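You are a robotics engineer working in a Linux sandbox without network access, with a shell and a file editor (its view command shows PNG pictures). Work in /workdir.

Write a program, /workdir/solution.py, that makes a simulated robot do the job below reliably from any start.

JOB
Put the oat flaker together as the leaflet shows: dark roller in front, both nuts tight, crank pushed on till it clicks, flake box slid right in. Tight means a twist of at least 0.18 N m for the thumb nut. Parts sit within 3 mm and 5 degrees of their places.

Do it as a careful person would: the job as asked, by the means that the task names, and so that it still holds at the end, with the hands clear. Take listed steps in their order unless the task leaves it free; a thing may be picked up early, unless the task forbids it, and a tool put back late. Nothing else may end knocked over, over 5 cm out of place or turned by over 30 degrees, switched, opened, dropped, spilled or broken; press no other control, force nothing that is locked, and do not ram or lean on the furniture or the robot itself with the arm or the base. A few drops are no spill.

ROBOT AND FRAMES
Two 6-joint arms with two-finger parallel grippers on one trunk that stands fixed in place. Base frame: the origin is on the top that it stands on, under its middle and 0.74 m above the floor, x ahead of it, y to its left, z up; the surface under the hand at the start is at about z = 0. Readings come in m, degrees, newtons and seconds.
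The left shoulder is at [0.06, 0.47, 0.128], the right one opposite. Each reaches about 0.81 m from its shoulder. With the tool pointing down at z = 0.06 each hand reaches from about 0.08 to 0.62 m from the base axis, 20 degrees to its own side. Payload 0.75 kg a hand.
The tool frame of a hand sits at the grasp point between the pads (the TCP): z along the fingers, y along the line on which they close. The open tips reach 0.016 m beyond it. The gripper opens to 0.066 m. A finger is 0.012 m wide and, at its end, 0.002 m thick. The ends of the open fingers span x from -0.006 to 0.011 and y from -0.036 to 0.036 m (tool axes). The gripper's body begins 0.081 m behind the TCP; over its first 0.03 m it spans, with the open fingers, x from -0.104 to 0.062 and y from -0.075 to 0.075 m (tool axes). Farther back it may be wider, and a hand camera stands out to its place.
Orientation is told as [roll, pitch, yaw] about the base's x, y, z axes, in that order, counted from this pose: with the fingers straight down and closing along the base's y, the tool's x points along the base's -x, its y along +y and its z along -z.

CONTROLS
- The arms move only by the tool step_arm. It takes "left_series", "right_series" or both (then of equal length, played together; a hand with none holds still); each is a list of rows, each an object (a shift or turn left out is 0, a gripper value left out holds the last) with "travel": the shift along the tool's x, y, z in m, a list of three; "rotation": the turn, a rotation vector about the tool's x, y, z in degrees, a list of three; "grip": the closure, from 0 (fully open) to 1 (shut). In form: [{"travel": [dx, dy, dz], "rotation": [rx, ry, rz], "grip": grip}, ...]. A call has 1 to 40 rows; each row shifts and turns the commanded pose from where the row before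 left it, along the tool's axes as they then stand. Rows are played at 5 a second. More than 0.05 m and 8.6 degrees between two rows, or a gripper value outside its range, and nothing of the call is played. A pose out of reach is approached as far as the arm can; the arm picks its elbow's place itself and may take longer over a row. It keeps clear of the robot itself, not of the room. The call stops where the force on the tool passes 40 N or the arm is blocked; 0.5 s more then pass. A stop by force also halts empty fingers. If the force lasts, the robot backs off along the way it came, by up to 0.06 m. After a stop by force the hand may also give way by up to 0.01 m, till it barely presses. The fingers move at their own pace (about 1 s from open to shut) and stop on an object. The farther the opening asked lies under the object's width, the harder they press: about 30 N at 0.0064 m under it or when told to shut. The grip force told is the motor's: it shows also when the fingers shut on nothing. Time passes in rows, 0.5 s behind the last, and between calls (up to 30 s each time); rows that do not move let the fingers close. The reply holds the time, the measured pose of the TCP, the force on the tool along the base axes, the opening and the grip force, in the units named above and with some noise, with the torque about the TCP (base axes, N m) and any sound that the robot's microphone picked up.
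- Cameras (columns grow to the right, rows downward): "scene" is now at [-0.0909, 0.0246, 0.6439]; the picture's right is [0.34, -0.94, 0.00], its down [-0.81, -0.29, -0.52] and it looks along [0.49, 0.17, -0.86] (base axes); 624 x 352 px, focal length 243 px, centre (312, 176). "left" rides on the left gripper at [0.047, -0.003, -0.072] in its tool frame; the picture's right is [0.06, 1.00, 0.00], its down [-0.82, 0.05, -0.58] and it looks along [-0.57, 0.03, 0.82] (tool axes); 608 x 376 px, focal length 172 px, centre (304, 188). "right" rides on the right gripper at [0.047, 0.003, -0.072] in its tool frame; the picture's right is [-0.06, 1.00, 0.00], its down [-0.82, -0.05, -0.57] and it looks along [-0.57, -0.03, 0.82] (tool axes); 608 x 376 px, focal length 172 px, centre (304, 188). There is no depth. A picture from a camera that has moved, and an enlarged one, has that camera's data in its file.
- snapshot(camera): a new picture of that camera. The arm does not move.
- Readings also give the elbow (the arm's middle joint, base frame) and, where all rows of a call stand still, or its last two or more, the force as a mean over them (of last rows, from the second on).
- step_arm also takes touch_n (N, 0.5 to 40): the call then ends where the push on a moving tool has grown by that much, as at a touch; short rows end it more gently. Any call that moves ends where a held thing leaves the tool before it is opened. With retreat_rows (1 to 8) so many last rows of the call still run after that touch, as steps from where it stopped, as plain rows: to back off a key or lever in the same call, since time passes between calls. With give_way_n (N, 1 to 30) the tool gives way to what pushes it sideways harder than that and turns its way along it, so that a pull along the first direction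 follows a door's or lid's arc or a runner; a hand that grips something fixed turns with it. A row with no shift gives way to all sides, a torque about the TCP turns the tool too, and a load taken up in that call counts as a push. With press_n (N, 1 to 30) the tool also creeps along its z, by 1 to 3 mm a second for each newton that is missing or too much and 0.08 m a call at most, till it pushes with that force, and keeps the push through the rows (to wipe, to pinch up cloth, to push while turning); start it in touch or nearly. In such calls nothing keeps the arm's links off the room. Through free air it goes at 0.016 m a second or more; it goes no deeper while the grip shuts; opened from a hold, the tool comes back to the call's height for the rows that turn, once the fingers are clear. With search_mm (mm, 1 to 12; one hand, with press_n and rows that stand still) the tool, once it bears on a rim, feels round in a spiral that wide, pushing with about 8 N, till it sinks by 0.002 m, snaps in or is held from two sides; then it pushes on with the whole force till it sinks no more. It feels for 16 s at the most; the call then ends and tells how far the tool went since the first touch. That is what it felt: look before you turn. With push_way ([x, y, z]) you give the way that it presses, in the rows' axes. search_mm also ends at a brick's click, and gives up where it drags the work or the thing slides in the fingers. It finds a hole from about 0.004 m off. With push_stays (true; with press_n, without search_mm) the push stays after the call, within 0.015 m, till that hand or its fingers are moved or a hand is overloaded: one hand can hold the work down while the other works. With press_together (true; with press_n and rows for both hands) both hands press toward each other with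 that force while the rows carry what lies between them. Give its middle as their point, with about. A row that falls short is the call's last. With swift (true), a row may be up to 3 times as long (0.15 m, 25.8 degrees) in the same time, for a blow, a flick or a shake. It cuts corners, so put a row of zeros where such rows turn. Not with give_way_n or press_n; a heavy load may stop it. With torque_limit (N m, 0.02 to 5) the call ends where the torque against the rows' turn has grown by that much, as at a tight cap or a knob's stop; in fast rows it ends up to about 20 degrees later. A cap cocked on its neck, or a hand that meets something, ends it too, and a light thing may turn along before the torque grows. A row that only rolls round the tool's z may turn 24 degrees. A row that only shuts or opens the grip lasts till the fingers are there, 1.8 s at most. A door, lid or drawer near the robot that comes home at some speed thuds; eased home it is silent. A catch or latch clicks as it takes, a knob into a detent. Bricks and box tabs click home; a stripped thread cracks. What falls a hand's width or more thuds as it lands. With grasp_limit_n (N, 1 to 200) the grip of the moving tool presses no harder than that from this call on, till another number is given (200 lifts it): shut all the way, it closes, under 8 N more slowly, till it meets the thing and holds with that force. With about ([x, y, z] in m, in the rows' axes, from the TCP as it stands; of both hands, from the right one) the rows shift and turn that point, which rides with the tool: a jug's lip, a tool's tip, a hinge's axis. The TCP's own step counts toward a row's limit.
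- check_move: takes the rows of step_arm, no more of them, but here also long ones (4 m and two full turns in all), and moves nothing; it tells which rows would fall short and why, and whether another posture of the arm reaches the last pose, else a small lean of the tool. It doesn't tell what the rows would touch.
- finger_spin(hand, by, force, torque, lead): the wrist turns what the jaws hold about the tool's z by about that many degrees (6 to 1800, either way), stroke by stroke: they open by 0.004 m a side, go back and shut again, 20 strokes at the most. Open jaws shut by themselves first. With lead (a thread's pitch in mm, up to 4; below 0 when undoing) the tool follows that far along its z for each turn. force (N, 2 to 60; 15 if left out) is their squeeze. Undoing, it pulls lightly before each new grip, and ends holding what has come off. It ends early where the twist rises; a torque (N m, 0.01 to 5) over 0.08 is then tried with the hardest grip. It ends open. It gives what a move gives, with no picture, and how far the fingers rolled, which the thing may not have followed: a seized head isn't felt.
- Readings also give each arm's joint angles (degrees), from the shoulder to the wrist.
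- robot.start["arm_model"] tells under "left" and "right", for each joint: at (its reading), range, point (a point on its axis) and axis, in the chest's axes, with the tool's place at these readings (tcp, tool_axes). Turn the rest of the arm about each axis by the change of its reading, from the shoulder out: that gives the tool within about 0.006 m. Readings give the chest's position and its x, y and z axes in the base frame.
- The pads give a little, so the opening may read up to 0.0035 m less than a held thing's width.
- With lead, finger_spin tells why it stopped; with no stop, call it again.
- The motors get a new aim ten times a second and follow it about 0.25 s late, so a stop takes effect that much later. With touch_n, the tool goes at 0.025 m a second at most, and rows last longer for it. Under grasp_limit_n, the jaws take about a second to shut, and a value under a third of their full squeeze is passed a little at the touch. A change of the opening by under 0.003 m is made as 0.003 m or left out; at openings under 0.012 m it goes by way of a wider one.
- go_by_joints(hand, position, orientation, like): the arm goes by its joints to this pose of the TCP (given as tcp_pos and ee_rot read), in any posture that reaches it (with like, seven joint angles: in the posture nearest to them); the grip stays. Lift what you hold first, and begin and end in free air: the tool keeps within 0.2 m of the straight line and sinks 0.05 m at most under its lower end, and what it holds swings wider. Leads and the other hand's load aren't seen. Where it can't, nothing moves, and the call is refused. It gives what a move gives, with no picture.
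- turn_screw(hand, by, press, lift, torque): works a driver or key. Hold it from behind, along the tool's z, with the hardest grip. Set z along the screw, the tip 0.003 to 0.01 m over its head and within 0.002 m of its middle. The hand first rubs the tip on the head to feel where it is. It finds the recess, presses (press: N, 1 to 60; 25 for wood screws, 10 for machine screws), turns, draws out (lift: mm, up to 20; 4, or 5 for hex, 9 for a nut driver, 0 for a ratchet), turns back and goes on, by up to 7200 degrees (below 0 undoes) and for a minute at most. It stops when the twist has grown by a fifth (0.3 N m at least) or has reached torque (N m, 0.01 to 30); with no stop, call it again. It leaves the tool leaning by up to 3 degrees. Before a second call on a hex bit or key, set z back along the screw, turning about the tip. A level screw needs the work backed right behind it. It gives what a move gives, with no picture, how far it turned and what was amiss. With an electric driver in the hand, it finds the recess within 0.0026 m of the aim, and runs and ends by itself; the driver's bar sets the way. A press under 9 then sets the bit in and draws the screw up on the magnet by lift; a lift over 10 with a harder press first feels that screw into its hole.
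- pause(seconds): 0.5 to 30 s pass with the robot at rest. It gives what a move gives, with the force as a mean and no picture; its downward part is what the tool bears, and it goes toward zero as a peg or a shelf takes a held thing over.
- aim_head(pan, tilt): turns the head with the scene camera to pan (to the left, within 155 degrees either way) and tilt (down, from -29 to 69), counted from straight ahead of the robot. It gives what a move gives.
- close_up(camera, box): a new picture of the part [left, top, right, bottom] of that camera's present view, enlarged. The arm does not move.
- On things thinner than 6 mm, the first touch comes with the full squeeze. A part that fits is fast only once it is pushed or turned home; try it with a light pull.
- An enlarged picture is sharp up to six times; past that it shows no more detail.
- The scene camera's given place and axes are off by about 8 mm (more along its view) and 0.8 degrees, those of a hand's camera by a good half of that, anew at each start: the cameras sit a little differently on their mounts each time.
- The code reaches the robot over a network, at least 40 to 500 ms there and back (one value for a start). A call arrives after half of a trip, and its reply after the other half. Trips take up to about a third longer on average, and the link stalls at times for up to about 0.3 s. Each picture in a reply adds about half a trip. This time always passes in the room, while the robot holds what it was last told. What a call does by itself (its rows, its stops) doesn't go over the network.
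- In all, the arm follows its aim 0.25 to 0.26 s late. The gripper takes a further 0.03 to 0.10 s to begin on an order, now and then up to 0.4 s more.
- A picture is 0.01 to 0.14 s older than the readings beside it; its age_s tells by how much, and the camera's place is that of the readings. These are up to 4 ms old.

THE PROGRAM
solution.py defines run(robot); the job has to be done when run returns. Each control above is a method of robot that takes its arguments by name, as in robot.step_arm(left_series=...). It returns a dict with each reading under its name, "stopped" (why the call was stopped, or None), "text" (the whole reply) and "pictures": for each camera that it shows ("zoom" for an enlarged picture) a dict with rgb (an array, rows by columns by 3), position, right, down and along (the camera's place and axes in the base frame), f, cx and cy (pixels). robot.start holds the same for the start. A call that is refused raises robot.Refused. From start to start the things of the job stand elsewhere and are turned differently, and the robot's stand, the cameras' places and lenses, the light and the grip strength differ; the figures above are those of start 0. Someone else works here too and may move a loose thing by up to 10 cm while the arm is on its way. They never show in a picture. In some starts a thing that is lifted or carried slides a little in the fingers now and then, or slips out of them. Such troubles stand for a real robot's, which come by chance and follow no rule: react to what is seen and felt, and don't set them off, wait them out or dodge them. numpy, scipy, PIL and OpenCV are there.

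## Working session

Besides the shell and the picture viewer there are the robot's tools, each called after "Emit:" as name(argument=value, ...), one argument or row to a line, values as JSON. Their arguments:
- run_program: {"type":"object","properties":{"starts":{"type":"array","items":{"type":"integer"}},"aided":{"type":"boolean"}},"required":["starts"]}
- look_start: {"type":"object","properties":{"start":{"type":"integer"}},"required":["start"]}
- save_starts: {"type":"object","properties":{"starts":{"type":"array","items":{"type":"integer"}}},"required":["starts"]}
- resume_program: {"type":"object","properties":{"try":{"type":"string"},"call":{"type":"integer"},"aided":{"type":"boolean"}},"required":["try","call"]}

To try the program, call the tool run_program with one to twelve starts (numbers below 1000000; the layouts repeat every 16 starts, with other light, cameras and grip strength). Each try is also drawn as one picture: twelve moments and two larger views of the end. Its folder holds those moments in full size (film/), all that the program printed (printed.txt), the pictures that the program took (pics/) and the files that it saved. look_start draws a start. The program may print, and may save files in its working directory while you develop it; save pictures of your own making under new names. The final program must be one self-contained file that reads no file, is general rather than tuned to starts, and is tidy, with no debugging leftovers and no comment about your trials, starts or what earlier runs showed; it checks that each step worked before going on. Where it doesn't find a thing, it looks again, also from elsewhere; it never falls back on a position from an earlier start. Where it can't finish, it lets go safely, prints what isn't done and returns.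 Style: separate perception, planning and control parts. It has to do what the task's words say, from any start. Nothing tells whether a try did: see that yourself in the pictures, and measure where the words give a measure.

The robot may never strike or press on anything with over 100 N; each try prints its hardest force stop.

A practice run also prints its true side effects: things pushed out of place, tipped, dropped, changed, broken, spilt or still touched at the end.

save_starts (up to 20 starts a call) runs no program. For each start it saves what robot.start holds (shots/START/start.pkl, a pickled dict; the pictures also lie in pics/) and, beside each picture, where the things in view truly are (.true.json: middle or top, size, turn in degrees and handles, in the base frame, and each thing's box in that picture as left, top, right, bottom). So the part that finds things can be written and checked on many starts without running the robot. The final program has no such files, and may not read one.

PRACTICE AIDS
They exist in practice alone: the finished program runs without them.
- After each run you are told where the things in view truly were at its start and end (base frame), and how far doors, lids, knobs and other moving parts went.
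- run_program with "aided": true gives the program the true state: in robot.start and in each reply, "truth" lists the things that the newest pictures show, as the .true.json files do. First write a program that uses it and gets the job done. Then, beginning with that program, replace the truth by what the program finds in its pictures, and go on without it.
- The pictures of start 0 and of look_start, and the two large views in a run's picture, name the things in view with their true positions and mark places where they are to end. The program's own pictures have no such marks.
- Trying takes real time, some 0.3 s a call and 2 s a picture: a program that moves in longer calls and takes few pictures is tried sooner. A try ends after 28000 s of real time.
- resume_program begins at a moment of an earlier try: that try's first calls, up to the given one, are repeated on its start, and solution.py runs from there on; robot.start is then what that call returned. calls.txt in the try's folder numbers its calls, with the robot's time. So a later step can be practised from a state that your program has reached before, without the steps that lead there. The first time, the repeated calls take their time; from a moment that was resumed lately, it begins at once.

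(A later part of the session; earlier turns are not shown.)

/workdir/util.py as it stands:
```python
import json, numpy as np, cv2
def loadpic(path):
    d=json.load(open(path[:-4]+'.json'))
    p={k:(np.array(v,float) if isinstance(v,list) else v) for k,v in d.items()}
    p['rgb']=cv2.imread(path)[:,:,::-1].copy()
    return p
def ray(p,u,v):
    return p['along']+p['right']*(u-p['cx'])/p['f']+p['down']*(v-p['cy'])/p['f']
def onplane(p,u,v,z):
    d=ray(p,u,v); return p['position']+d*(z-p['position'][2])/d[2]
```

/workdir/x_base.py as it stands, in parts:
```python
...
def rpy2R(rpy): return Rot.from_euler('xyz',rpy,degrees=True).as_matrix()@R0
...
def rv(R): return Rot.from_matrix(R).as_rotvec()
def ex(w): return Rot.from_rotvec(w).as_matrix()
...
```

View /workdir/tmp/a.png

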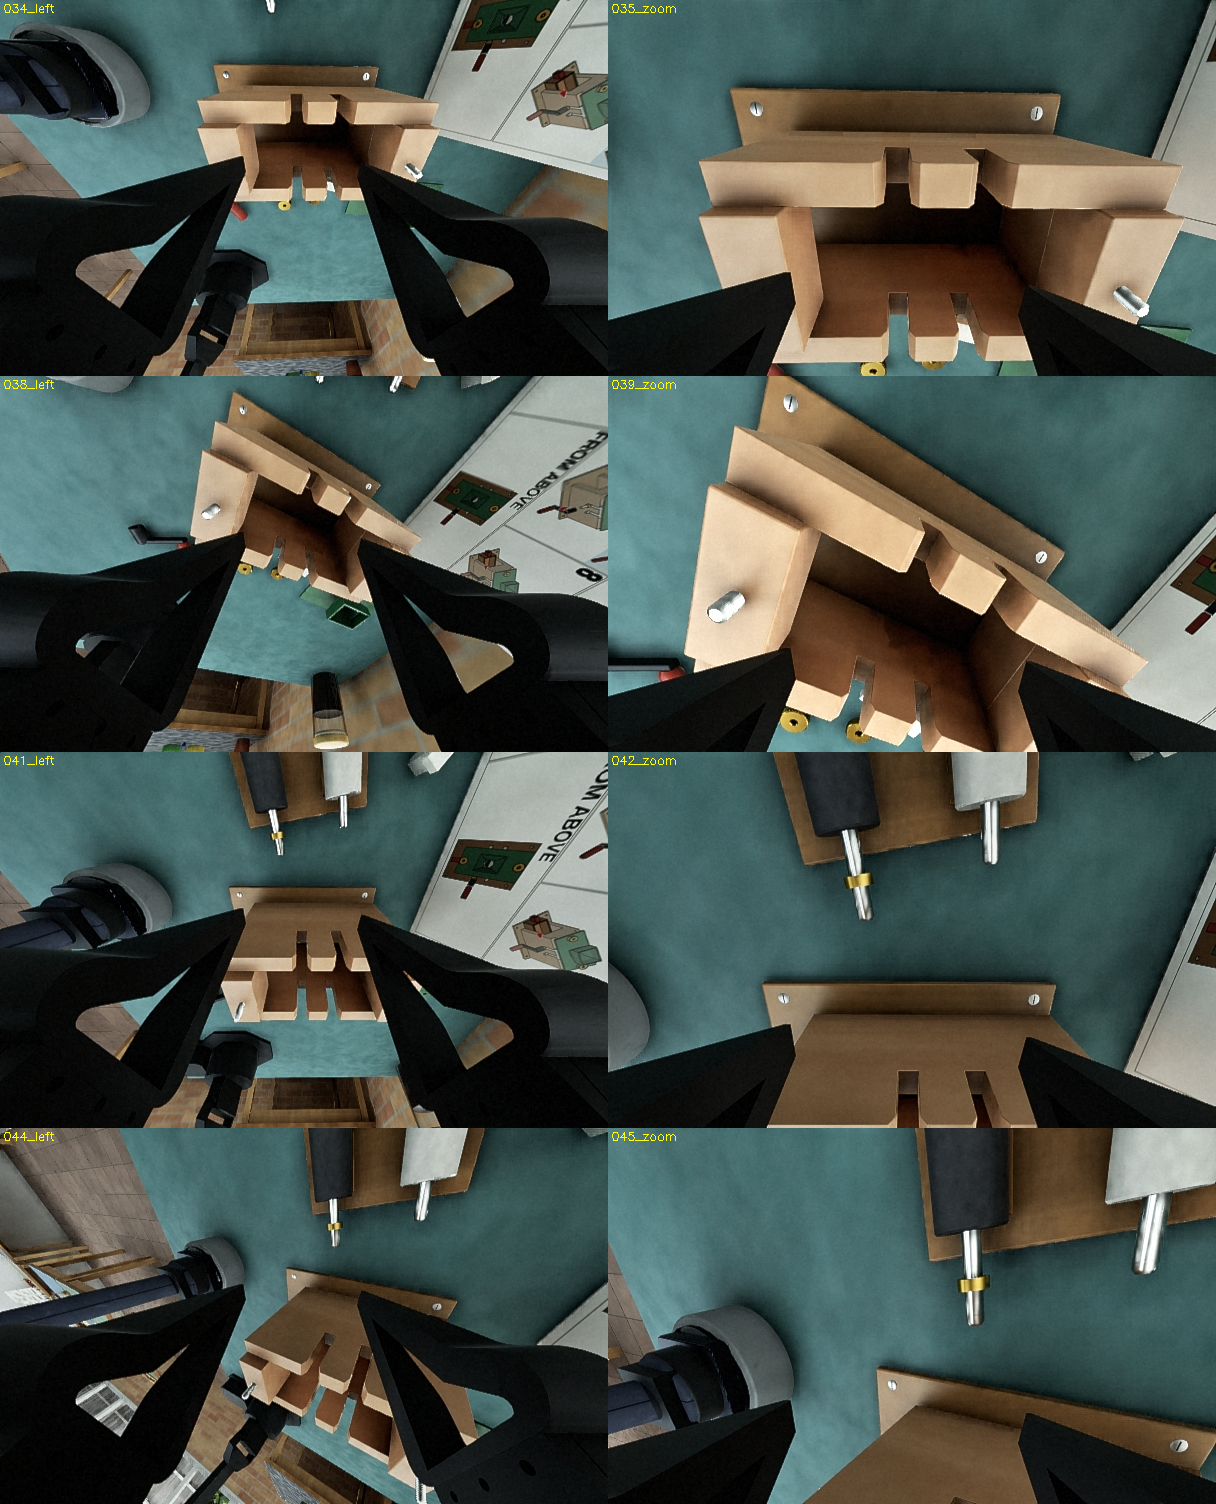

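View /workdir/tmp/b.png

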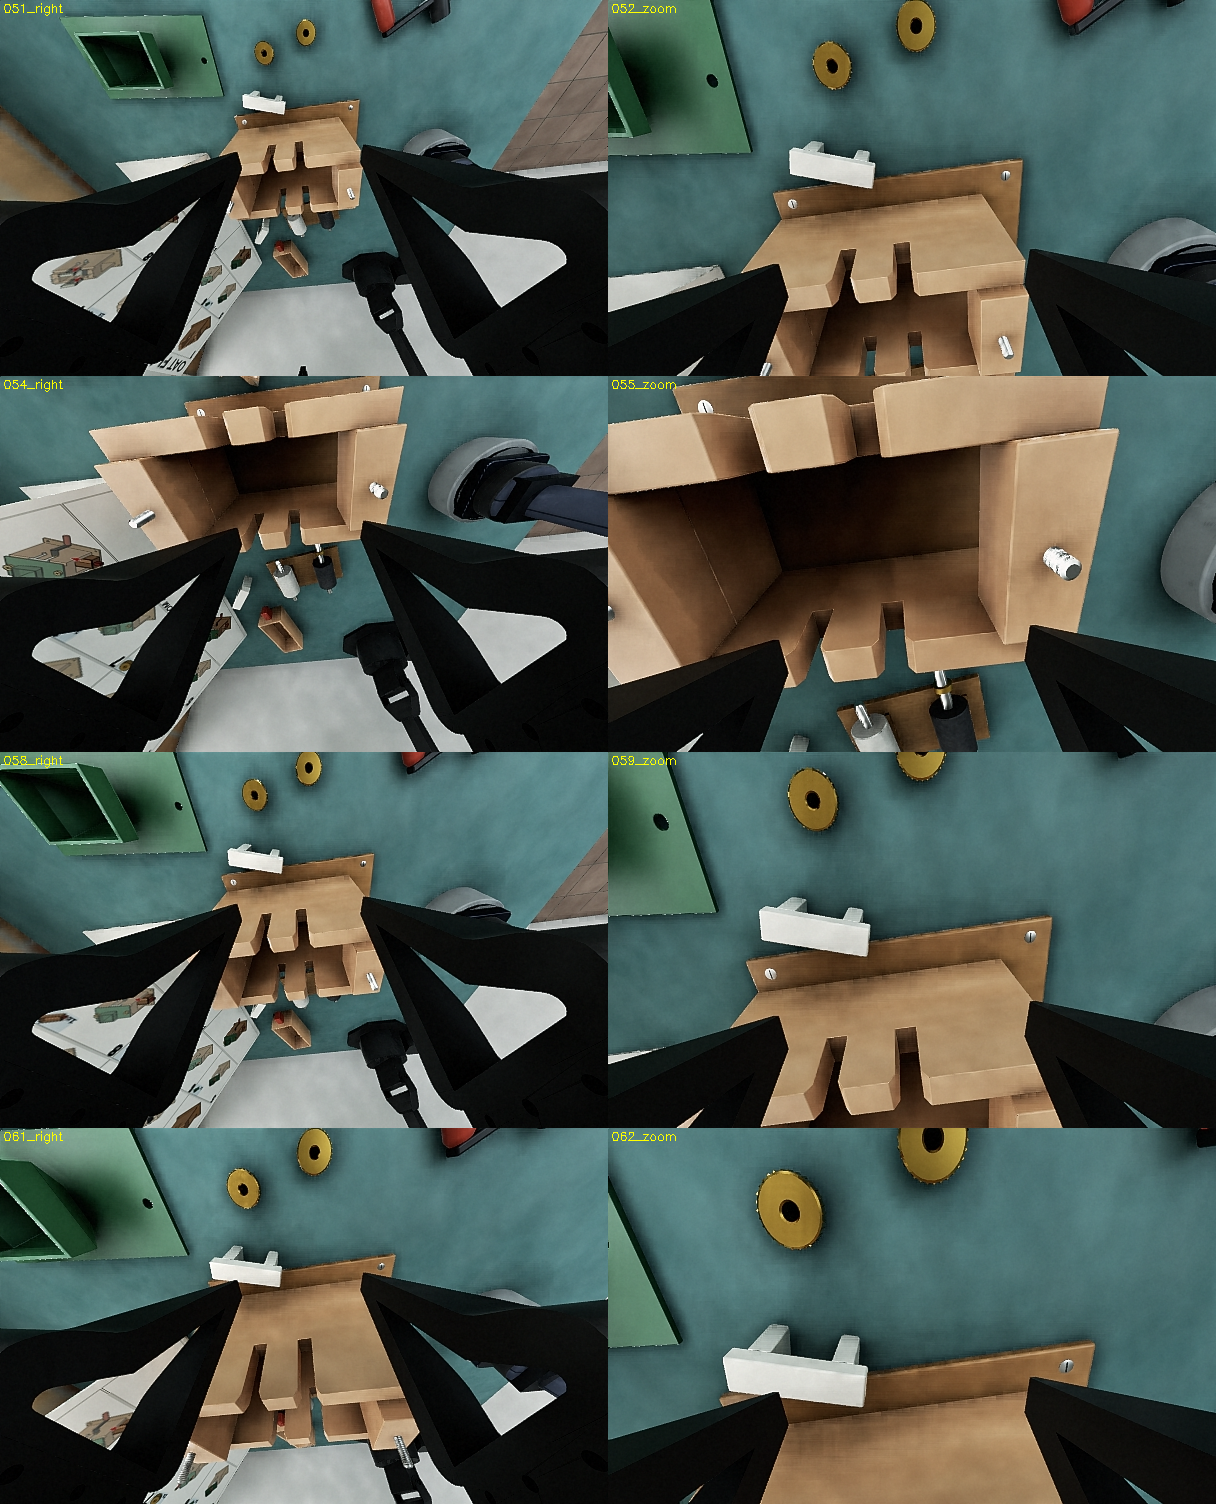

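```bash
cd /workdir; cat > an1.py <<'EOF'
from x_base import *
import sys
log=pickle.load(open(sys.argv[1]+'/log.pkl','rb'))
s=pickle.load(open('shots/9/start.pkl','rb'))
cmd={h:[np.array(s[h+'_tcp_pos']),rpy2R(s[h+'_ee_rot'])] for h in ('left','right')}
for n,k,r in log:
    if n!='step_arm': continue
    for h in cmd:
        if h+'_series' in k:
            for row in k[h+'_series']:
                cmd[h][0]=cmd[h][0]+cmd[h][1]@np.array(row.get('travel',[0,0,0])); cmd[h][1]=cmd[h][1]@ex(np.radians(row.get('rotation',[0,0,0])))
            print(h,len(k[h+'_series']),cmd[h][0],((np.array(r[h+'_tcp_pos'])-cmd[h][0])*1000).round(1),np.degrees(rv(rpy2R(r[h+'_ee_rot'])@cmd[h][1].T)).round(1),r[h+'_contact_force'],r[h+'_joint angles'])
            for l in r['text'].split('\n'):
                if l.split(':')[0] not in r or 'allow' in l: print('      ',l)
EOF
python3 an1.py runs/004_start9 | tail -32; cat runs/004_start9/calls.txt | sed -n 28,45p
```

```text
left 1 [0.25  0.1   0.268] [ 0.8 -1.  -3.2] [ 0.9 -0.4 -0.1] [1.4, 0.2, 2.4] [63.1, 12.8, 0.0, 66.2, -0.8, 101.6, -27.1]
       left joints allow a turn about the tool's z of: [140.0, -200.0]
left 1 [0.25  0.1   0.267] [ 1.  -1.2 -2.7] [ 0.8 -0.5 -0.1] [1.4, -2.6, 2.1] [63.1, 12.8, 0.0, 66.3, -0.8, 101.4, -27.1]
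       left joints allow a turn about the tool's z of: [140.0, -200.0]
left 1 [0.25  0.1   0.266] [ 0.8 -1.4 -3.1] [ 0.9 -0.4 -0.1] [1.3, -1.4, 2.3] [63.2, 12.8, 0.0, 66.5, -0.8, 101.3, -27.1]
       left joints allow a turn about the tool's z of: [140.0, -200.0]
left 1 [0.25  0.1   0.267] [ 0.7 -1.4 -4.2] [ 0.9 -0.4 -0.1] [1.5, -1.0, 1.2] [63.2, 12.8, 0.0, 66.6, -0.8, 101.2, -27.1]
       left joints allow a turn about the tool's z of: [140.0, -200.0]
left 1 [0.25  0.1   0.268] [ 0.4 -1.5 -5.3] [ 0.9 -0.4 -0.1] [0.6, 0.0, -0.8] [63.2, 12.8, 0.0, 66.6, -0.8, 101.2, -27.1]
       left joints allow a turn about the tool's z of: [140.0, -200.0]
left 1 [0.25  0.1   0.269] [ 0.3 -1.5 -6.2] [ 0.9 -0.4 -0.1] [-1.7, 2.0, -2.5] [63.2, 12.8, 0.0, 66.6, -0.8, 101.3, -27.1]
       left joints allow a turn about the tool's z of: [140.0, -200.0]
left 1 [0.25 0.1  0.27] [ 0.2 -0.7 -6.7] [ 1.  -0.3 -0.1] [-2.0, 3.2, -2.9] [63.2, 12.8, 0.0, 66.5, -0.8, 101.5, -27.1]
       left joints allow a turn about the tool's z of: [140.0, -200.0]
left 4 [ 0.2537 -0.0444  0.2092] [ 0.8 13.7  0.7] [ 0.9 -0.9  0. ] [-0.6, 1.0, 0.0] [69.0, 49.6, 0.0, 14.1, -0.6, 116.0, -21.2]
       left joints allow a turn about the tool's z of: [150.0, -190.0]
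left 12 [ 0.2531 -0.0578  0.1995] [ 0.3 25.4  7. ] [  0.7  -1.7 -63.8] [-0.9, 1.8, 0.3] [69.2, 50.4, 0.0, 13.3, -0.6, 116.2, 5.0]
       left joints allow a turn about the tool's z of: [180.0, -170.0]
left 4 [ 0.1793 -0.0211  0.1934] [72.  66.8 -7.1] [  1.5  -0.  -63.6] [2.9, -5.2, 1.4] [65.6, 22.9, 0.0, 66.2, 0.2, 92.6, -24.2]
       left joints allow a turn about the tool's z of: [150.0, -200.0]
left 4 [ 0.1682 -0.0131  0.1568] [86.9 76.6  5.4] [  0.8  -2.2 -63.6] [-2.5, 4.5, -0.8] [54.1, 28.8, 0.0, 66.0, 24.3, 100.7, -35.1]
       left joints allow a turn about the tool's z of: [140.0, -210.0]
left 12 [-0.0652  0.1586  0.2851] [370.2 189.4  -2.1] [ -0.5  -1.  -64.2] [1.7, -0.7, -0.5] [25.7, -14.5, 0.0, 95.0, 1.1, 100.8, 25.1]
       left joints allow a turn about the tool's z of: [200.0, -150.0]
right 12 [ 0.2548 -0.1497  0.2511] [-1.1 -2.   0.1] [-0.8 -0.2 -0.3] [-2.4, -3.7, -2.3] [58.9, 3.2, 0.0, 81.8, -0.5, 95.8, -30.7]
       right joints allow a turn about the tool's z of: [200.0, -140.0]
right 3 [ 0.2544 -0.0413  0.2014] [-1.5 -3.8  0. ] [-0.9 -0.3  0.2] [-1.7, -4.7, -1.7] [65.7, 22.0, 0.0, 64.7, -0.1, 93.4, -24.9]
       right joints allow a turn about the tool's z of: [200.0, -150.0]
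right 3 [ 0.2551 -0.1462  0.1983] [ 1.8  3.6 -9.3] [-1.8  0.2  0.1] [2.3, 2.9, 1.8] [59.0, 5.4, 0.0, 90.9, -0.1, 84.8, -30.9]
       right joints allow a turn about the tool's z of: [200.0, -140.0]
right 2 [ 0.2524 -0.1614  0.1288] [ 1.8  2.7 -6. ] [-1.4  0.1 -0.1] [1.5, 3.2, 0.3] [58.0, 4.5, 0.0, 104.9, 0.1, 70.3, -31.9]
       right joints allow a turn about the tool's z of: [200.0, -140.0]
28 24.6 s step_arm
29 26.6 s step_arm
30 26.6 s snapshot
31 26.8 s close_up
32 28.2 s step_arm
33 28.3 s snapshot
34 28.5 s close_up
35 30.0 s step_arm
36 30.0 s snapshot
37 30.2 s close_up
38 31.6 s step_arm
39 31.8 s snapshot
40 31.9 s close_up
41 35.0 s step_arm
42 35.1 s snapshot
43 35.2 s close_up
44 38.2 s step_arm
45 38.3 s snapshot
```

```bash
cd /workdir; python3 -c "
import pickle
log=pickle.load(open('runs/004_start9/log.pkl','rb'))
for i in (28,31):
    n,k,r=log[i]; print(r['text'], r['stopped'], r.keys())
print(log[29]); print(log[30])
"
```

```text
time_s: 26.6
left_tcp_pos: [0.2545, -0.0307, 0.2099]
left_ee_rot: [0.6, -0.1, -89.9]
left_contact_force: [-0.6, 1.0, 0.0]
left_wrist_torque: [0.0, -0.01, -0.03]
left_width: 0.0661
left_finger_force: 0.1
left_joint angles: [69.0, 49.6, 0.0, 14.1, -0.6, 116.0, -21.2]
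left_elbow: [0.1561, 0.2209, 0.277]
left hand out of reach, approached as far as the arm can: row 4 (row 4: the arm is stretched; short by 0.014 m and 0.0 degrees)
right_tcp_pos: [0.3462, -0.3783, 0.2904]
right_ee_rot: [-0.2, 0.2, 0.1]
right_contact_force: [0.3, 0.0, 1.0]
right_wrist_torque: [0.0, 0.01, 0.0]
right_width: 0.0661
right_finger_force: 0.1
right_joint angles: [17.9, -9.9, 0.0, 89.0, -0.1, 101.2, 17.7]
right_elbow: [0.067, -0.4681, 0.4341]
left joints allow a turn about the tool's z of: [150.0, -190.0]
chest position: [0.0, 0.0002, 0.1279]
chest axes: [[1.0, 0.0, 0.0], [0.0, 1.0, 0.0], [0.0, 0.0, 1.0]]
head pan, tilt: [11.7, 64.1] None dict_keys(['stopped', 'text', 'time_s', 'left_tcp_pos', 'left_ee_rot', 'left_contact_force', 'left_wrist_torque', 'left_width', 'left_finger_force', 'left_joint angles', 'left_elbow', 'left hand out of reach, approached as far as the arm can', 'right_tcp_pos', 'right_ee_rot', 'right_contact_force', 'right_wrist_torque', 'right_width', 'right_finger_force', 'right_joint angles', 'right_elbow', "left joints allow a turn about the tool's z of", 'chest position', 'chest axes', 'head pan, tilt', 'truth'])
time_s: 28.2
left_tcp_pos: [0.2534, -0.0324, 0.2065]
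left_ee_rot: [0.5, -0.1, -63.8]
left_contact_force: [-0.9, 1.8, 0.3]
left_wrist_torque: [-0.06, -0.04, -0.03]
left_width: 0.0661
left_finger_force: 0.1
left_joint angles: [69.2, 50.4, 0.0, 13.3, -0.6, 116.2, 5.0]
left_elbow: [0.156, 0.219, 0.2729]
left hand out of reach, approached as far as the arm can: row 4 (row 4: the arm is stretched; short by 0.003 m and 4.0 degrees)
right_tcp_pos: [0.3462, -0.3783, 0.2904]
right_ee_rot: [-0.2, 0.2, 0.1]
right_contact_force: [1.0, 0.0, 0.2]
right_wrist_torque: [-0.01, 0.03, -0.02]
right_width: 0.0661
right_finger_force: 0.0
right_joint angles: [17.9, -9.9, 0.0, 89.0, -0.1, 101.2, 17.7]
right_elbow: [0.067, -0.4681, 0.4341]
left joints allow a turn about the tool's z of: [180.0, -170.0]
chest position: [0.0, 0.0002, 0.1279]
chest axes: [[1.0, 0.0, 0.0], [0.0, 1.0, 0.0], [0.0, 0.0, 1.0]]
head pan, tilt: [11.7, 64.1] None dict_keys(['stopped', 'text', 'time_s', 'left_tcp_pos', 'left_ee_rot', 'left_contact_force', 'left_wrist_torque', 'left_width', 'left_finger_force', 'left_joint angles', 'left_elbow', 'left hand out of reach, approached as far as the arm can', 'right_tcp_pos', 'right_ee_rot', 'right_contact_force', 'right_wrist_torque', 'right_width', 'right_finger_force', 'right_joint angles', 'right_elbow', "left joints allow a turn about the tool's z of", 'chest position', 'chest axes', 'head pan, tilt', 'truth'])
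('snapshot', {'camera': 'left'}, {'stopped': None, 'text': 'taken', 'taken': '', 'truth': [{'name': 'dark drive roller', 'centre': [0.216, 0.128, 0.026], 'size': [0.036, 0.036, 0.129], 'yaw': -171.0, 'tilt': 90, 'foot_top_z': [0.007, 0.045]}, {'name': 'pale roller', 'centre': [0.289, 0.149, 0.026], 'size': [0.036, 0.036, 0.112], 'yaw': -171.0, 'tilt': 90, 'foot_top_z': [0.007, 0.045]}, {'name': 'bearing keeper', 'centre': [0.296, -0.139, 0.024], 'size': [0.016, 0.06, 0.048], 'yaw': 73.0, 'tilt': 0, 'foot_top_z': [0.0, 0.048]}, {'name': 'bearing keeper', 'centre': [0.383, 0.165, 0.024], 'size': [0.016, 0.06, 0.048], 'yaw': 144.0, 'tilt': 0, 'foot_top_z': [0.0, 0.048]}, {'name': 'hopper', 'centre': [0.451, -0.207, 0.028], 'size': [0.094, 0.18, 0.056], 'yaw': 84.0, 'tilt': 0, 'foot_top_z': [0.0, 0.056]}, {'name': 'flake box', 'centre': [0.335, 0.316, 0.022], 'size': [0.058, 0.178, 0.044], 'yaw': 14.0, 'tilt': 0, 'foot_top_z': [0.0, 0.044]}, {'name': 'thumb nut', 'centre': [0.225, -0.212, 0.007], 'size': [0.026, 0.025, 0.014], 'yaw': -105.0, 'tilt': 0, 'foot_top_z': [0.0, 0.014]}, {'name': 'thumb nut', 'centre': [0.286, -0.198, 0.007], 'size': [0.026, 0.025, 0.014], 'yaw': -107.0, 'tilt': 0, 'foot_top_z': [0.0, 0.014]}, {'name': 'crank', 'centre': [0.092, -0.227, 0.01], 'size': [0.082, 0.02, 0.078], 'yaw': 27.0, 'tilt': 90, 'foot_top_z': [-0.001, 0.02]}, {'name': 'roller rest', 'centre': [0.25, 0.142, 0.006], 'size': [0.08, 0.14, 0.012], 'yaw': -81.0, 'tilt': 0, 'foot_top_z': [0.0, 0.012]}, {'name': 'leaflet', 'centre': [0.535, 0.15, 0.133], 'size': [0.42, 0.193, 0.265], 'yaw': -91.0, 'tilt': 0, 'foot_top_z': [0.0, 0.265]}, {'name': 'lid', 'centre': [0.62, -0.58, 0.167], 'size': [0.1, 0.1, 0.025], 'yaw': -90.0, 'tilt': 0, 'foot_top_z': [0.154, 0.18]}, {'name': 'glass storage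 jar', 'centre': [0.62, -0.58, 0.082], 'size': [0.1, 0.1, 0.164], 'yaw': -90.0, 'tilt': 0, 'foot_top_z': [0.0, 0.164]}]})
('close_up', {'camera': 'left', 'box': [152, 20, 456, 208]}, {'stopped': None, 'text': '2.00 times; it has an f, cx and cy of its own', '2.00 times; it has an f, cx and cy of its own': '', 'truth': [{'name': 'dark drive roller', 'centre': [0.216, 0.128, 0.026], 'size': [0.036, 0.036, 0.129], 'yaw': -171.0, 'tilt': 90, 'foot_top_z': [0.007, 0.045]}, {'name': 'pale roller', 'centre': [0.289, 0.149, 0.026], 'size': [0.036, 0.036, 0.112], 'yaw': -171.0, 'tilt': 90, 'foot_top_z': [0.007, 0.045]}, {'name': 'bearing keeper', 'centre': [0.296, -0.139, 0.024], 'size': [0.016, 0.06, 0.048], 'yaw': 73.0, 'tilt': 0, 'foot_top_z': [0.0, 0.048]}, {'name': 'bearing keeper', 'centre': [0.383, 0.165, 0.024], 'size': [0.016, 0.06, 0.048], 'yaw': 144.0, 'tilt': 0, 'foot_top_z': [0.0, 0.048]}, {'name': 'hopper', 'centre': [0.451, -0.207, 0.028], 'size': [0.094, 0.18, 0.056], 'yaw': 84.0, 'tilt': 0, 'foot_top_z': [0.0, 0.056]}, {'name': 'flake box', 'centre': [0.335, 0.316, 0.022], 'size': [0.058, 0.178, 0.044], 'yaw': 14.0, 'tilt': 0, 'foot_top_z': [0.0, 0.044]}, {'name': 'thumb nut', 'centre': [0.225, -0.212, 0.007], 'size': [0.026, 0.025, 0.014], 'yaw': -105.0, 'tilt': 0, 'foot_top_z': [0.0, 0.014]}, {'name': 'thumb nut', 'centre': [0.286, -0.198, 0.007], 'size': [0.026, 0.025, 0.014], 'yaw': -107.0, 'tilt': 0, 'foot_top_z': [0.0, 0.014]}, {'name': 'crank', 'centre': [0.092, -0.227, 0.01], 'size': [0.082, 0.02, 0.078], 'yaw': 27.0, 'tilt': 90, 'foot_top_z': [-0.001, 0.02]}, {'name': 'roller rest', 'centre': [0.25, 0.142, 0.006], 'size': [0.08, 0.14, 0.012], 'yaw': -81.0, 'tilt': 0, 'foot_top_z': [0.0, 0.012]}, {'name': 'leaflet', 'centre': [0.535, 0.15, 0.133], 'size':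 [0.42, 0.193, 0.265], 'yaw': -91.0, 'tilt': 0, 'foot_top_z': [0.0, 0.265]}, {'name': 'lid', 'centre': [0.62, -0.58, 0.167], 'size': [0.1, 0.1, 0.025], 'yaw': -90.0, 'tilt': 0, 'foot_top_z': [0.154, 0.18]}, {'name': 'glass storage jar', 'centre': [0.62, -0.58, 0.082], 'size': [0.1, 0.1, 0.164], 'yaw': -90.0, 'tilt': 0, 'foot_top_z': [0.0, 0.164]}]})
```

```bash
cd /workdir; cat > grid.py <<'EOF'
import sys, cv2, numpy as np
# grid.py in out scale [x0 y0 x1 y1]
im=cv2.imread(sys.argv[1]); s=float(sys.argv[3])
x0,y0,x1,y1=map(int,sys.argv[4:8]) if len(sys.argv)>4 else (0,0,im.shape[1],im.shape[0])
im=cv2.resize(im[y0:y1,x0:x1],None,fx=s,fy=s,interpolation=cv2.INTER_CUBIC)
cv2.imwrite(sys.argv[2],im)
EOF
python3 grid.py runs/004_start9/pics/035_zoom.png tmp/a.png 2; python3 grid.py runs/004_start9/pics/052_zoom.png tmp/b.png 3 100 130 460 376;  python3 grid.py runs/003_start9/pics/011_zoom.png tmp/c.png 3 200 0 460 352
```

```text
(no output)
```

View /workdir/tmp/a.png

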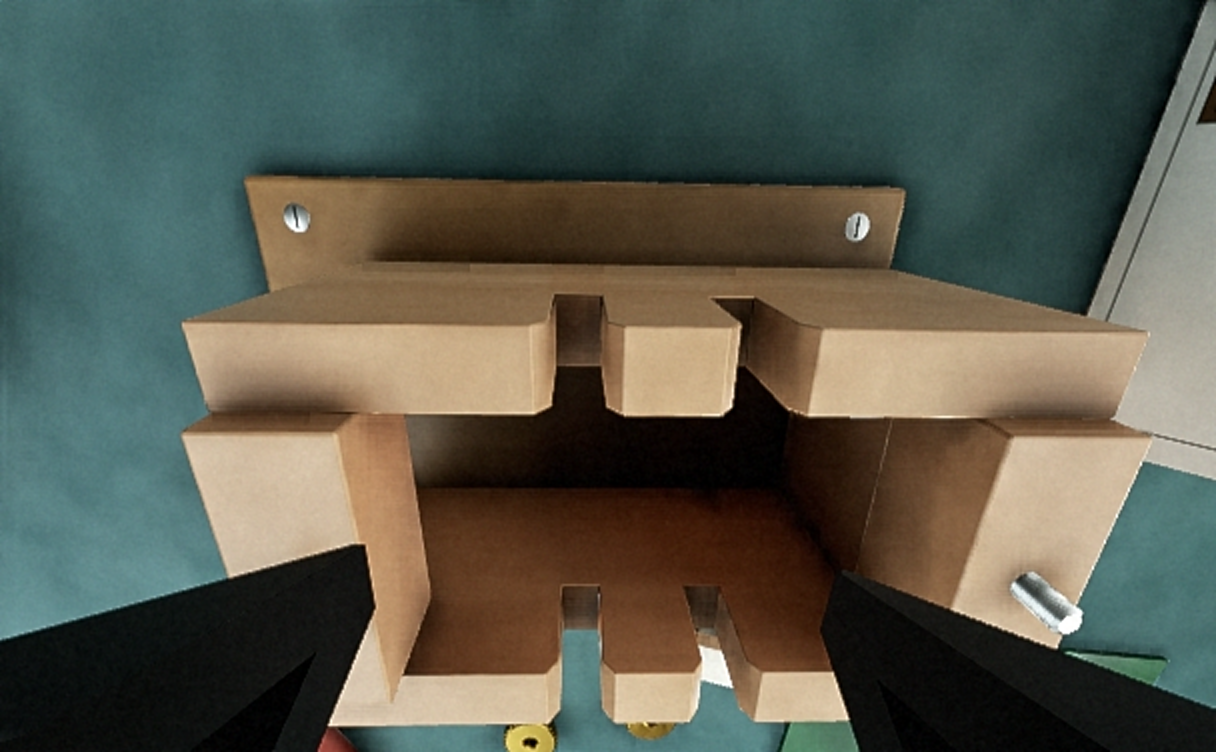

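View /workdir/tmp/b.png

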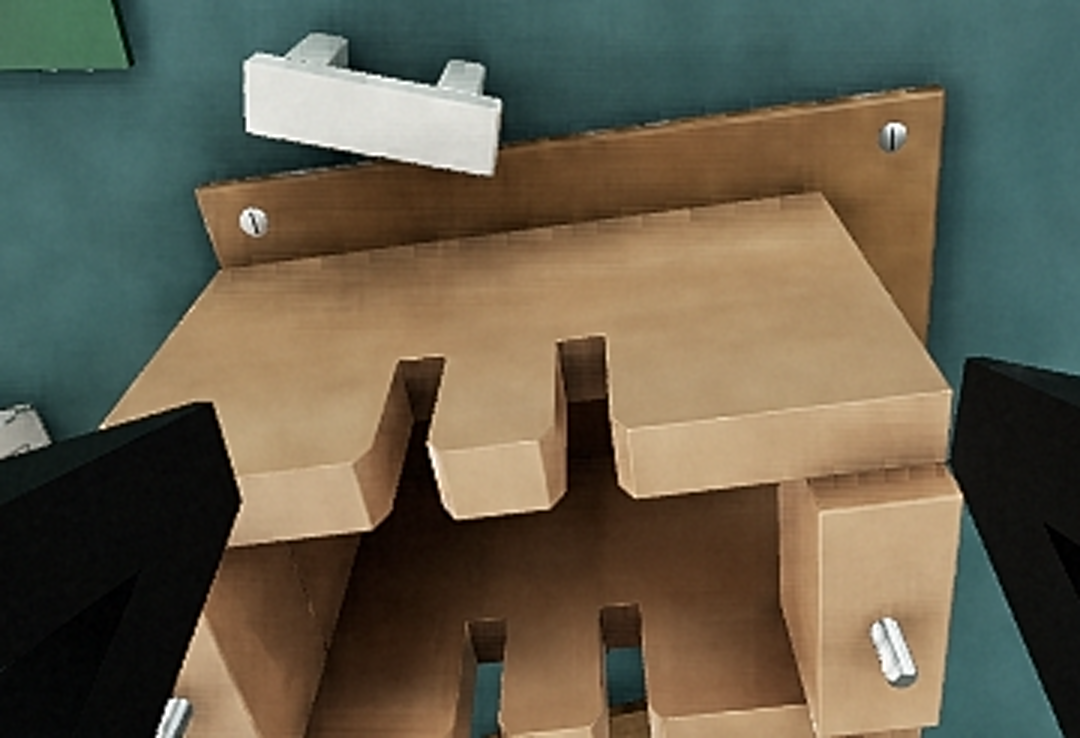

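View /workdir/tmp/c.png

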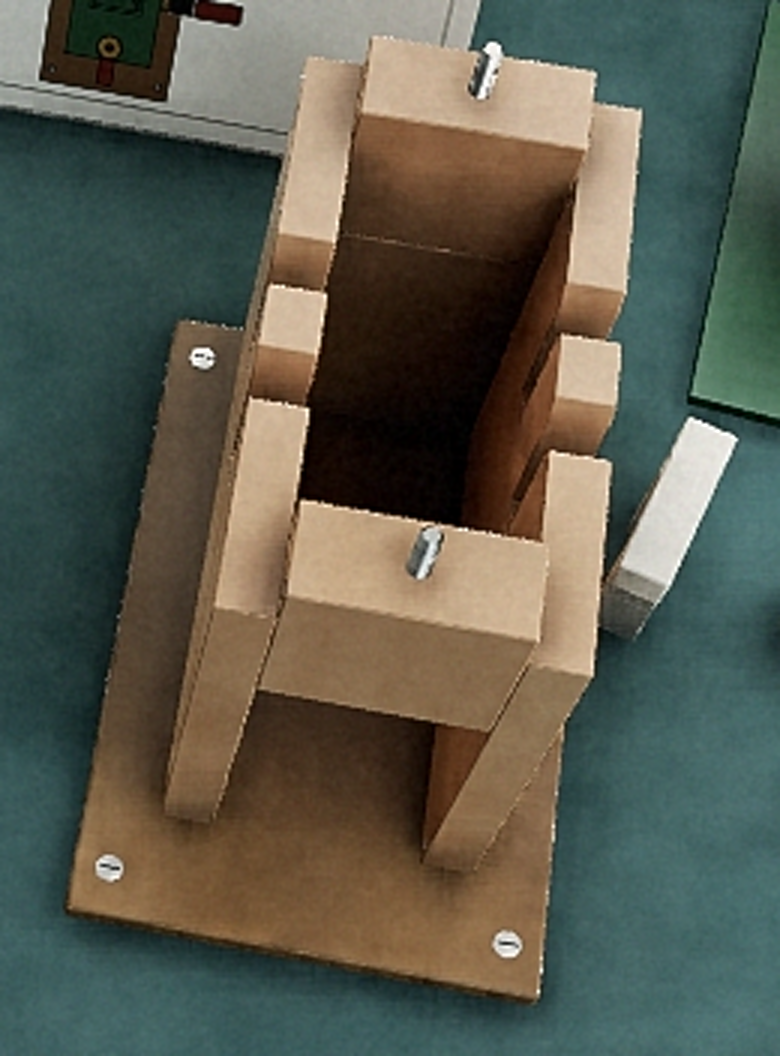

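```bash
cd /workdir; cat > ba1.py <<'EOF'
from util import *
from x_base import *
from scipy.optimize import least_squares
P=dict(A0=-90,A1=90,Wo=47,Wi=31,Hw=130,S=19,w=5,wc=9,Zs=85,B0=-62,B1=62,Hb=138,Zb=85,Sx=76,Hs=160,Px0=-115,Px1=100,Py=70,T=8,Qx0=-103,Qx1=88,Qy=58)
views=[
('runs/004_start9/pics/035_zoom.png',2,(0,0),[
('Px0,Py,T',246,177),('Px1,Py,T',905,188),('Qx0,Qy,T+1',296,217),('Qx1,Qy,T+1',858,226),('A0,Wo,T',365,261),('A0,Wo,Hw',182,322),('A1,Wo,Hw',1149,331),('A0,Wi,Hw',208,412),('A1,Wi,Hw',1113,418),
('A0,Wi,Hb',182,433),('B0,Wi,Hb',338,432),('A1,Wi,Hb',1151,435),('B1,Wi,Hb',1010,435),('-S-wc,Wo,Hw',531,324),('-S-wc,Wi,Hw',536,414),('-S+wc,Wo,Hw',624,326),('-S+wc,Wi,Hw',621,416),('S-wc,Wo,Hw',729,327),('S-wc,Wi,Hw',722,416),('S+wc,Wo,Hw',821,328),('S+wc,Wi,Hw',808,417),
('-S-w,Wo,Zs',554,295),('-S+w,Wo,Zs',602,295),('S-w,Wo,Zs',711,297),('S+w,Wo,Zs',757,297),('-S-w,-Wi,Zs',563,585),('-S+w,-Wi,Zs',600,585),('S-w,-Wi,Zs',684,586),('S+w,-Wi,Zs',720,586),('B0,-Wi,Zb',431,598),('B0,-Wi,Hb',393,701),('Sx,0,Hs',1071,619),('Sx,0,Hb',1024,587),('-S+wc,-Wo,Hw',614,722),('S-wc,-Wo,Hw',691,722),('-S-wc,-Wo,Hw',547,724)]),
('runs/004_start9/pics/052_zoom.png',3,(100,130),[
('Px0,-Py,T',944,89),('Px1,-Py,T',196,189),('Qx0,-Qy,T+1',892,136),('Qx1,-Qy,T+1',254,221),('A0,-Wo,T',820,192),('A0,-Wo,Hw',952,390),('A0,-Wi,Hw',946,463),('A0,-Wi,Hb',962,494),('B0,-Wi,Hb',819,511),('A0,Wi,Hb',938,722),('-S-wc,-Wo,Hw',628,429),('-S+wc,-Wo,Hw',540,440),('S-wc,-Wo,Hw',442,450),('S+wc,-Wo,Hw',353,461),('S+wc,-Wi,Hw',372,529),('-S-wc,-Wi,Hw',636,498),('-S-w,-Wo,Zs',605,335),('-S+w,-Wo,Zs',556,341),('S-w,-Wo,Zs',446,356),('S+w,-Wo,Zs',399,360),('-S-w,Wi,Zs',638,603),('S+w,Wi,Zs',467,621),('-Sx,0,Hs',901,672),('-Sx,0,Hb',885,630)]),
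('runs/003_start9/pics/011_zoom.png',3,(200,0),[
('Px0,Py,T',68,903),('Px0,-Py,T',541,991),('Px1,Py,T',178,321),('Qx0,Qy,T+1',109,867),('Qx0,-Qy,T+1',507,944),('Qx1,Qy,T+1',202,357),('A0,Wo,T',165,813),('A0,Wi,T',214,822),('A0,-Wi,T',423,862),('A0,-Wo,T',475,871),('A0,Wo,Hw',216,607),('A0,-Wo,Hw',593,675),('A0,Wi,Hb',287,596),('A0,-Wi,Hb',539,641),('B0,Wi,Hb',301,501),('B0,-Wi,Hb',547,542),('A0,Wi,Zb',259,690),('A0,-Wi,Zb',487,731),('A1,Wo,Hw',306,57),('A1,-Wo,Hw',642,109),('A1,Wi,Hb',371,36),('A1,-Wi,Hb',596,71),('B1,Wi,Hb',360,113),('B1,-Wi,Hb',589,149),('-S-wc,Wo,Hw',251,398),('-S-wc,-Wo,Hw',611,461),('S+wc,Wo,Hw',278,234),('S+wc,-Wo,Hw',627,291),('-Sx,0,Hs',432,537),('-Sx,0,Hb',420,568),('Sx,0,Hs',492,51),('Sx,0,Hb',481,89)])]
keys=list(P); pics=[loadpic(v[0]) for v in views]
def res(x):
    D=dict(zip(keys,x)); out=[]
    for i,(f,s,o,pts) in enumerate(views):
        p=pics[i]; w=x[len(keys)+6*i:][:6]
        R=ex(w[:3]/100)@np.array([p['right'],p['down'],p['along']]).T; c=(p['position']-[0.265,-0.044,0])*1000+w[3:]
        for e,u,v in pts:
            X=R.T@(np.array(eval(e,{},D))-c)
            out+=[X[0]/X[2]*p['f']+p['cx']-(u/s+o[0]),X[1]/X[2]*p['f']+p['cy']-(v/s+o[1])]
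    out+=[(D['Py']-70)*10,(D['T']-8)*10]
    return np.array(out)
x0=np.r_[[P[k] for k in keys],np.zeros(18)]
r=least_squares(res,x0,loss='soft_l1')
print({k:round(v,1) for k,v in zip(keys,r.x)}); print(r.x[len(keys):].reshape(3,6)); print(np.abs(r.fun).mean(),np.abs(r.fun).max())
EOF
python3 ba1.py
```

```text
{'A0': np.float64(-90.4), 'A1': np.float64(90.0), 'Wo': np.float64(47.1), 'Wi': np.float64(31.0), 'Hw': np.float64(139.9), 'S': np.float64(18.6), 'w': np.float64(5.6), 'wc': np.float64(8.6), 'Zs': np.float64(93.8), 'B0': np.float64(-62.5), 'B1': np.float64(62.5), 'Hb': np.float64(151.9), 'Zb': np.float64(100.7), 'Sx': np.float64(76.7), 'Hs': np.float64(167.7), 'Px0': np.float64(-124.3), 'Px1': np.float64(88.6), 'Py': np.float64(70.0), 'T': np.float64(8.0), 'Qx0': np.float64(-111.0), 'Qx1': np.float64(74.9), 'Qy': np.float64(59.5)}
[[  0.6876  -2.0845  -4.7959  -2.9837   6.0825  -0.7004]
 [  7.0409   3.225   -5.053  -14.4464  10.6603  -2.264 ]
 [ -1.2049   0.1269  -0.6983  -7.148    9.3905   1.6876]]
0.35531210994576123 2.401793823034893
```

```bash
cd /workdir; cat > an2.py <<'EOF'
from x_base import *
log=pickle.load(open('runs/004_start9/log.pkl','rb'))
s=pickle.load(open('shots/9/start.pkl','rb'))
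def fk(m,q):
    p=np.array(m['tcp']); R=np.array(m['tool_axes']).T
    for j in range(6,-1,-1):
        a=np.array(m['axis'][j]); 
        if not a.any(): continue
        E=ex(a*np.radians(q[j]-m['at'][j])); c=np.array(m['point'][j])
        p=c+E@(p-c); R=E@R
    return p+[0,0,0.128],R
for n,k,r in log[27:]:
    if n!='step_arm': continue
    h=list(k)[0][:-7]
    p,R=fk(s['arm_model'][h],r[h+'_joint angles'])
    print(h,((p-r[h+'_tcp_pos'])*1000).round(1),np.degrees(rv(R@rpy2R(r[h+'_ee_rot']).T)).round(2))
for i in (0,9,10):
  s=pickle.load(open(f'shots/{i}/start.pkl','rb'))
  for h in ('left','right'):
    m=s['arm_model'][h]
    # zero configuration
    pts=[];axs=[]
    for jj in range(7):
        p=np.array(m['point'][jj]); a0=np.array(m['axis'][jj])
        for j in range(jj-1,-1,-1):
            a=np.array(m['axis'][j])
            E=ex(a*np.radians(-m['at'][j])); c=np.array(m['point'][j]); p=c+E@(p-c); a0=E@a0
        pts.append(p); axs.append(a0)
    print(h); print(np.c_[pts,axs]); print(fk(m,np.zeros(7))[0],fk(m,np.zeros(7))[1].round(3).tolist())
  if i==9: break
EOF
python3 an2.py; python3 -c "
import pickle,numpy as np
from x_base import *
for i in range(4):
  s=pickle.load(open(f'shots/{i}/start.pkl','rb'))
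  for h in ('left','right'):
    p=s['pictures'][h]; R=rpy2R(s[h+'_ee_rot']); print(h,R.T@(p['position']-s[h+'_tcp_pos']),R.T@p['right'],R.T@p['along'],p['f'],s['arm_model'][h]['point'][0])
"
```

```text
left [0.1 0.1 0.1] [ 0.02 -0.04 -0.  ]
left [-0.2 -0.1  0.3] [-0.04 -0.01  0.01]
left [-0.4 -0.3 -0. ] [-0.08 -0.07 -0.09]
left [ 0.5 -0.1 -0. ] [-0.08 -0.02  0.03]
left [-0.3 -0.4 -0.3] [-0.08  0.08  0.02]
left [ 0.2 -0.2  0.3] [-0.03 -0.01 -0.05]
right [ 0.1 -0.4 -0.6] [-0.1   0.08 -0.1 ]
right [-0.5  0.4 -0.1] [0.01 0.05 0.04]
right [ 0.1 -0.2 -0.6] [-0.05 -0.02 -0.04]
right [-0.   0.1  0.2] [-0.05  0.02  0.02]
left
[[ 0.06    0.47   -0.048   0.      0.     -1.    ]
 [ 0.06    0.47    0.      0.0001  1.      0.    ]
 [ 0.06    0.47    0.      0.      0.      0.    ]
 [ 0.1196  0.47    0.3001  0.0001  1.     -0.    ]
 [ 0.1196  0.47    0.5     0.0001 -0.     -1.    ]
 [ 0.1196  0.4701  0.6     0.0001  1.     -0.0001]
 [ 0.1196  0.47    0.7047  0.0001 -0.0001 -1.    ]]
[0.1196 0.47   0.9277] [[1.0, 0.001, -0.001], [-0.001, 1.0, -0.0], [0.001, 0.0, 1.0]]
right
[[ 0.06   -0.47   -0.048   0.      0.      1.    ]
 [ 0.06   -0.47    0.      0.0001  1.      0.    ]
 [ 0.06   -0.47    0.      0.      0.      0.    ]
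 [ 0.1195 -0.47    0.3     0.0001  1.     -0.    ]
 [ 0.1195 -0.47    0.5     0.0001  0.0001  1.    ]
 [ 0.1195 -0.47    0.6     0.0001  1.     -0.0001]
 [ 0.1195 -0.4699  0.7047 -0.0001  0.0001  1.    ]]
[ 0.1194 -0.4699  0.9277] [[1.0, -0.001, -0.001], [0.001, 1.0, 0.0], [0.001, -0.0, 1.0]]
left
[[ 0.06    0.47   -0.048   0.      0.     -1.    ]
 [ 0.06    0.47    0.      0.      1.      0.    ]
 [ 0.06    0.47    0.      0.      0.      0.    ]
 [ 0.1196  0.47    0.3001  0.      1.      0.    ]
 [ 0.1196  0.47    0.5     0.0001 -0.0001 -1.    ]
 [ 0.1196  0.47    0.6     0.0001  1.     -0.    ]
 [ 0.1195  0.47    0.7048  0.0001  0.     -1.    ]]
[0.1194 0.47   0.9278] [[1.0, 0.001, -0.001], [-0.001, 1.0, -0.0], [0.001, -0.0, 1.0]]
right
[[ 0.06   -0.47   -0.048   0.      0.      1.    ]
 [ 0.06   -0.47   -0.      0.      1.      0.    ]
 [ 0.06   -0.47   -0.      0.      0.      0.    ]
 [ 0.1196 -0.47    0.3     0.      1.      0.    ]
 [ 0.1196 -0.47    0.5     0.0001 -0.0001  1.    ]
 [ 0.1196 -0.4701  0.6    -0.      1.      0.0001]
 [ 0.1196 -0.47    0.7048  0.     -0.0002  1.    ]]
[ 0.1195 -0.47    0.9278] [[1.0, -0.001, -0.001], [0.001, 1.0, -0.0], [0.001, 0.0, 1.0]]
left [ 0.0469 -0.0031 -0.0717] [ 0.0598  0.9982 -0.0005] [-0.5741  0.0349  0.8179] 171.7 [0.06, 0.47, -0.048]
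right [ 0.0476  0.0028 -0.0717] [-0.06    0.9982 -0.0006] [-0.5739 -0.034   0.8182] 171.7 [0.06, -0.47, -0.048]
left [ 0.0475 -0.0036 -0.072 ] [0.0605 0.9982 0.0017] [-0.5752  0.0334  0.8174] 171.7 [0.06, 0.47, -0.048]
right [ 0.0477  0.0029 -0.0714] [-0.059   0.9983  0.0009] [-0.5745 -0.0346  0.8177] 171.7 [0.06, -0.47, -0.048]
left [ 0.0478 -0.0029 -0.0722] [0.0602 0.9982 0.0002] [-0.5728  0.0344  0.8191] 171.7 [0.06, 0.47, -0.048]
right [ 0.0473  0.0025 -0.0715] [-0.0582  0.9984 -0.0002] [-0.573  -0.0332  0.8189] 171.7 [0.06, -0.47, -0.048]
left [ 0.0472 -0.0031 -0.0721] [0.0588 0.9983 0.0014] [-0.5746  0.0327  0.8178] 171.7 [0.06, 0.47, -0.048]
right [ 0.0479  0.0028 -0.0713] [-0.0607  0.9981  0.0022] [-0.5746 -0.0367  0.8177] 171.7 [0.06, -0.47, -0.048]
```

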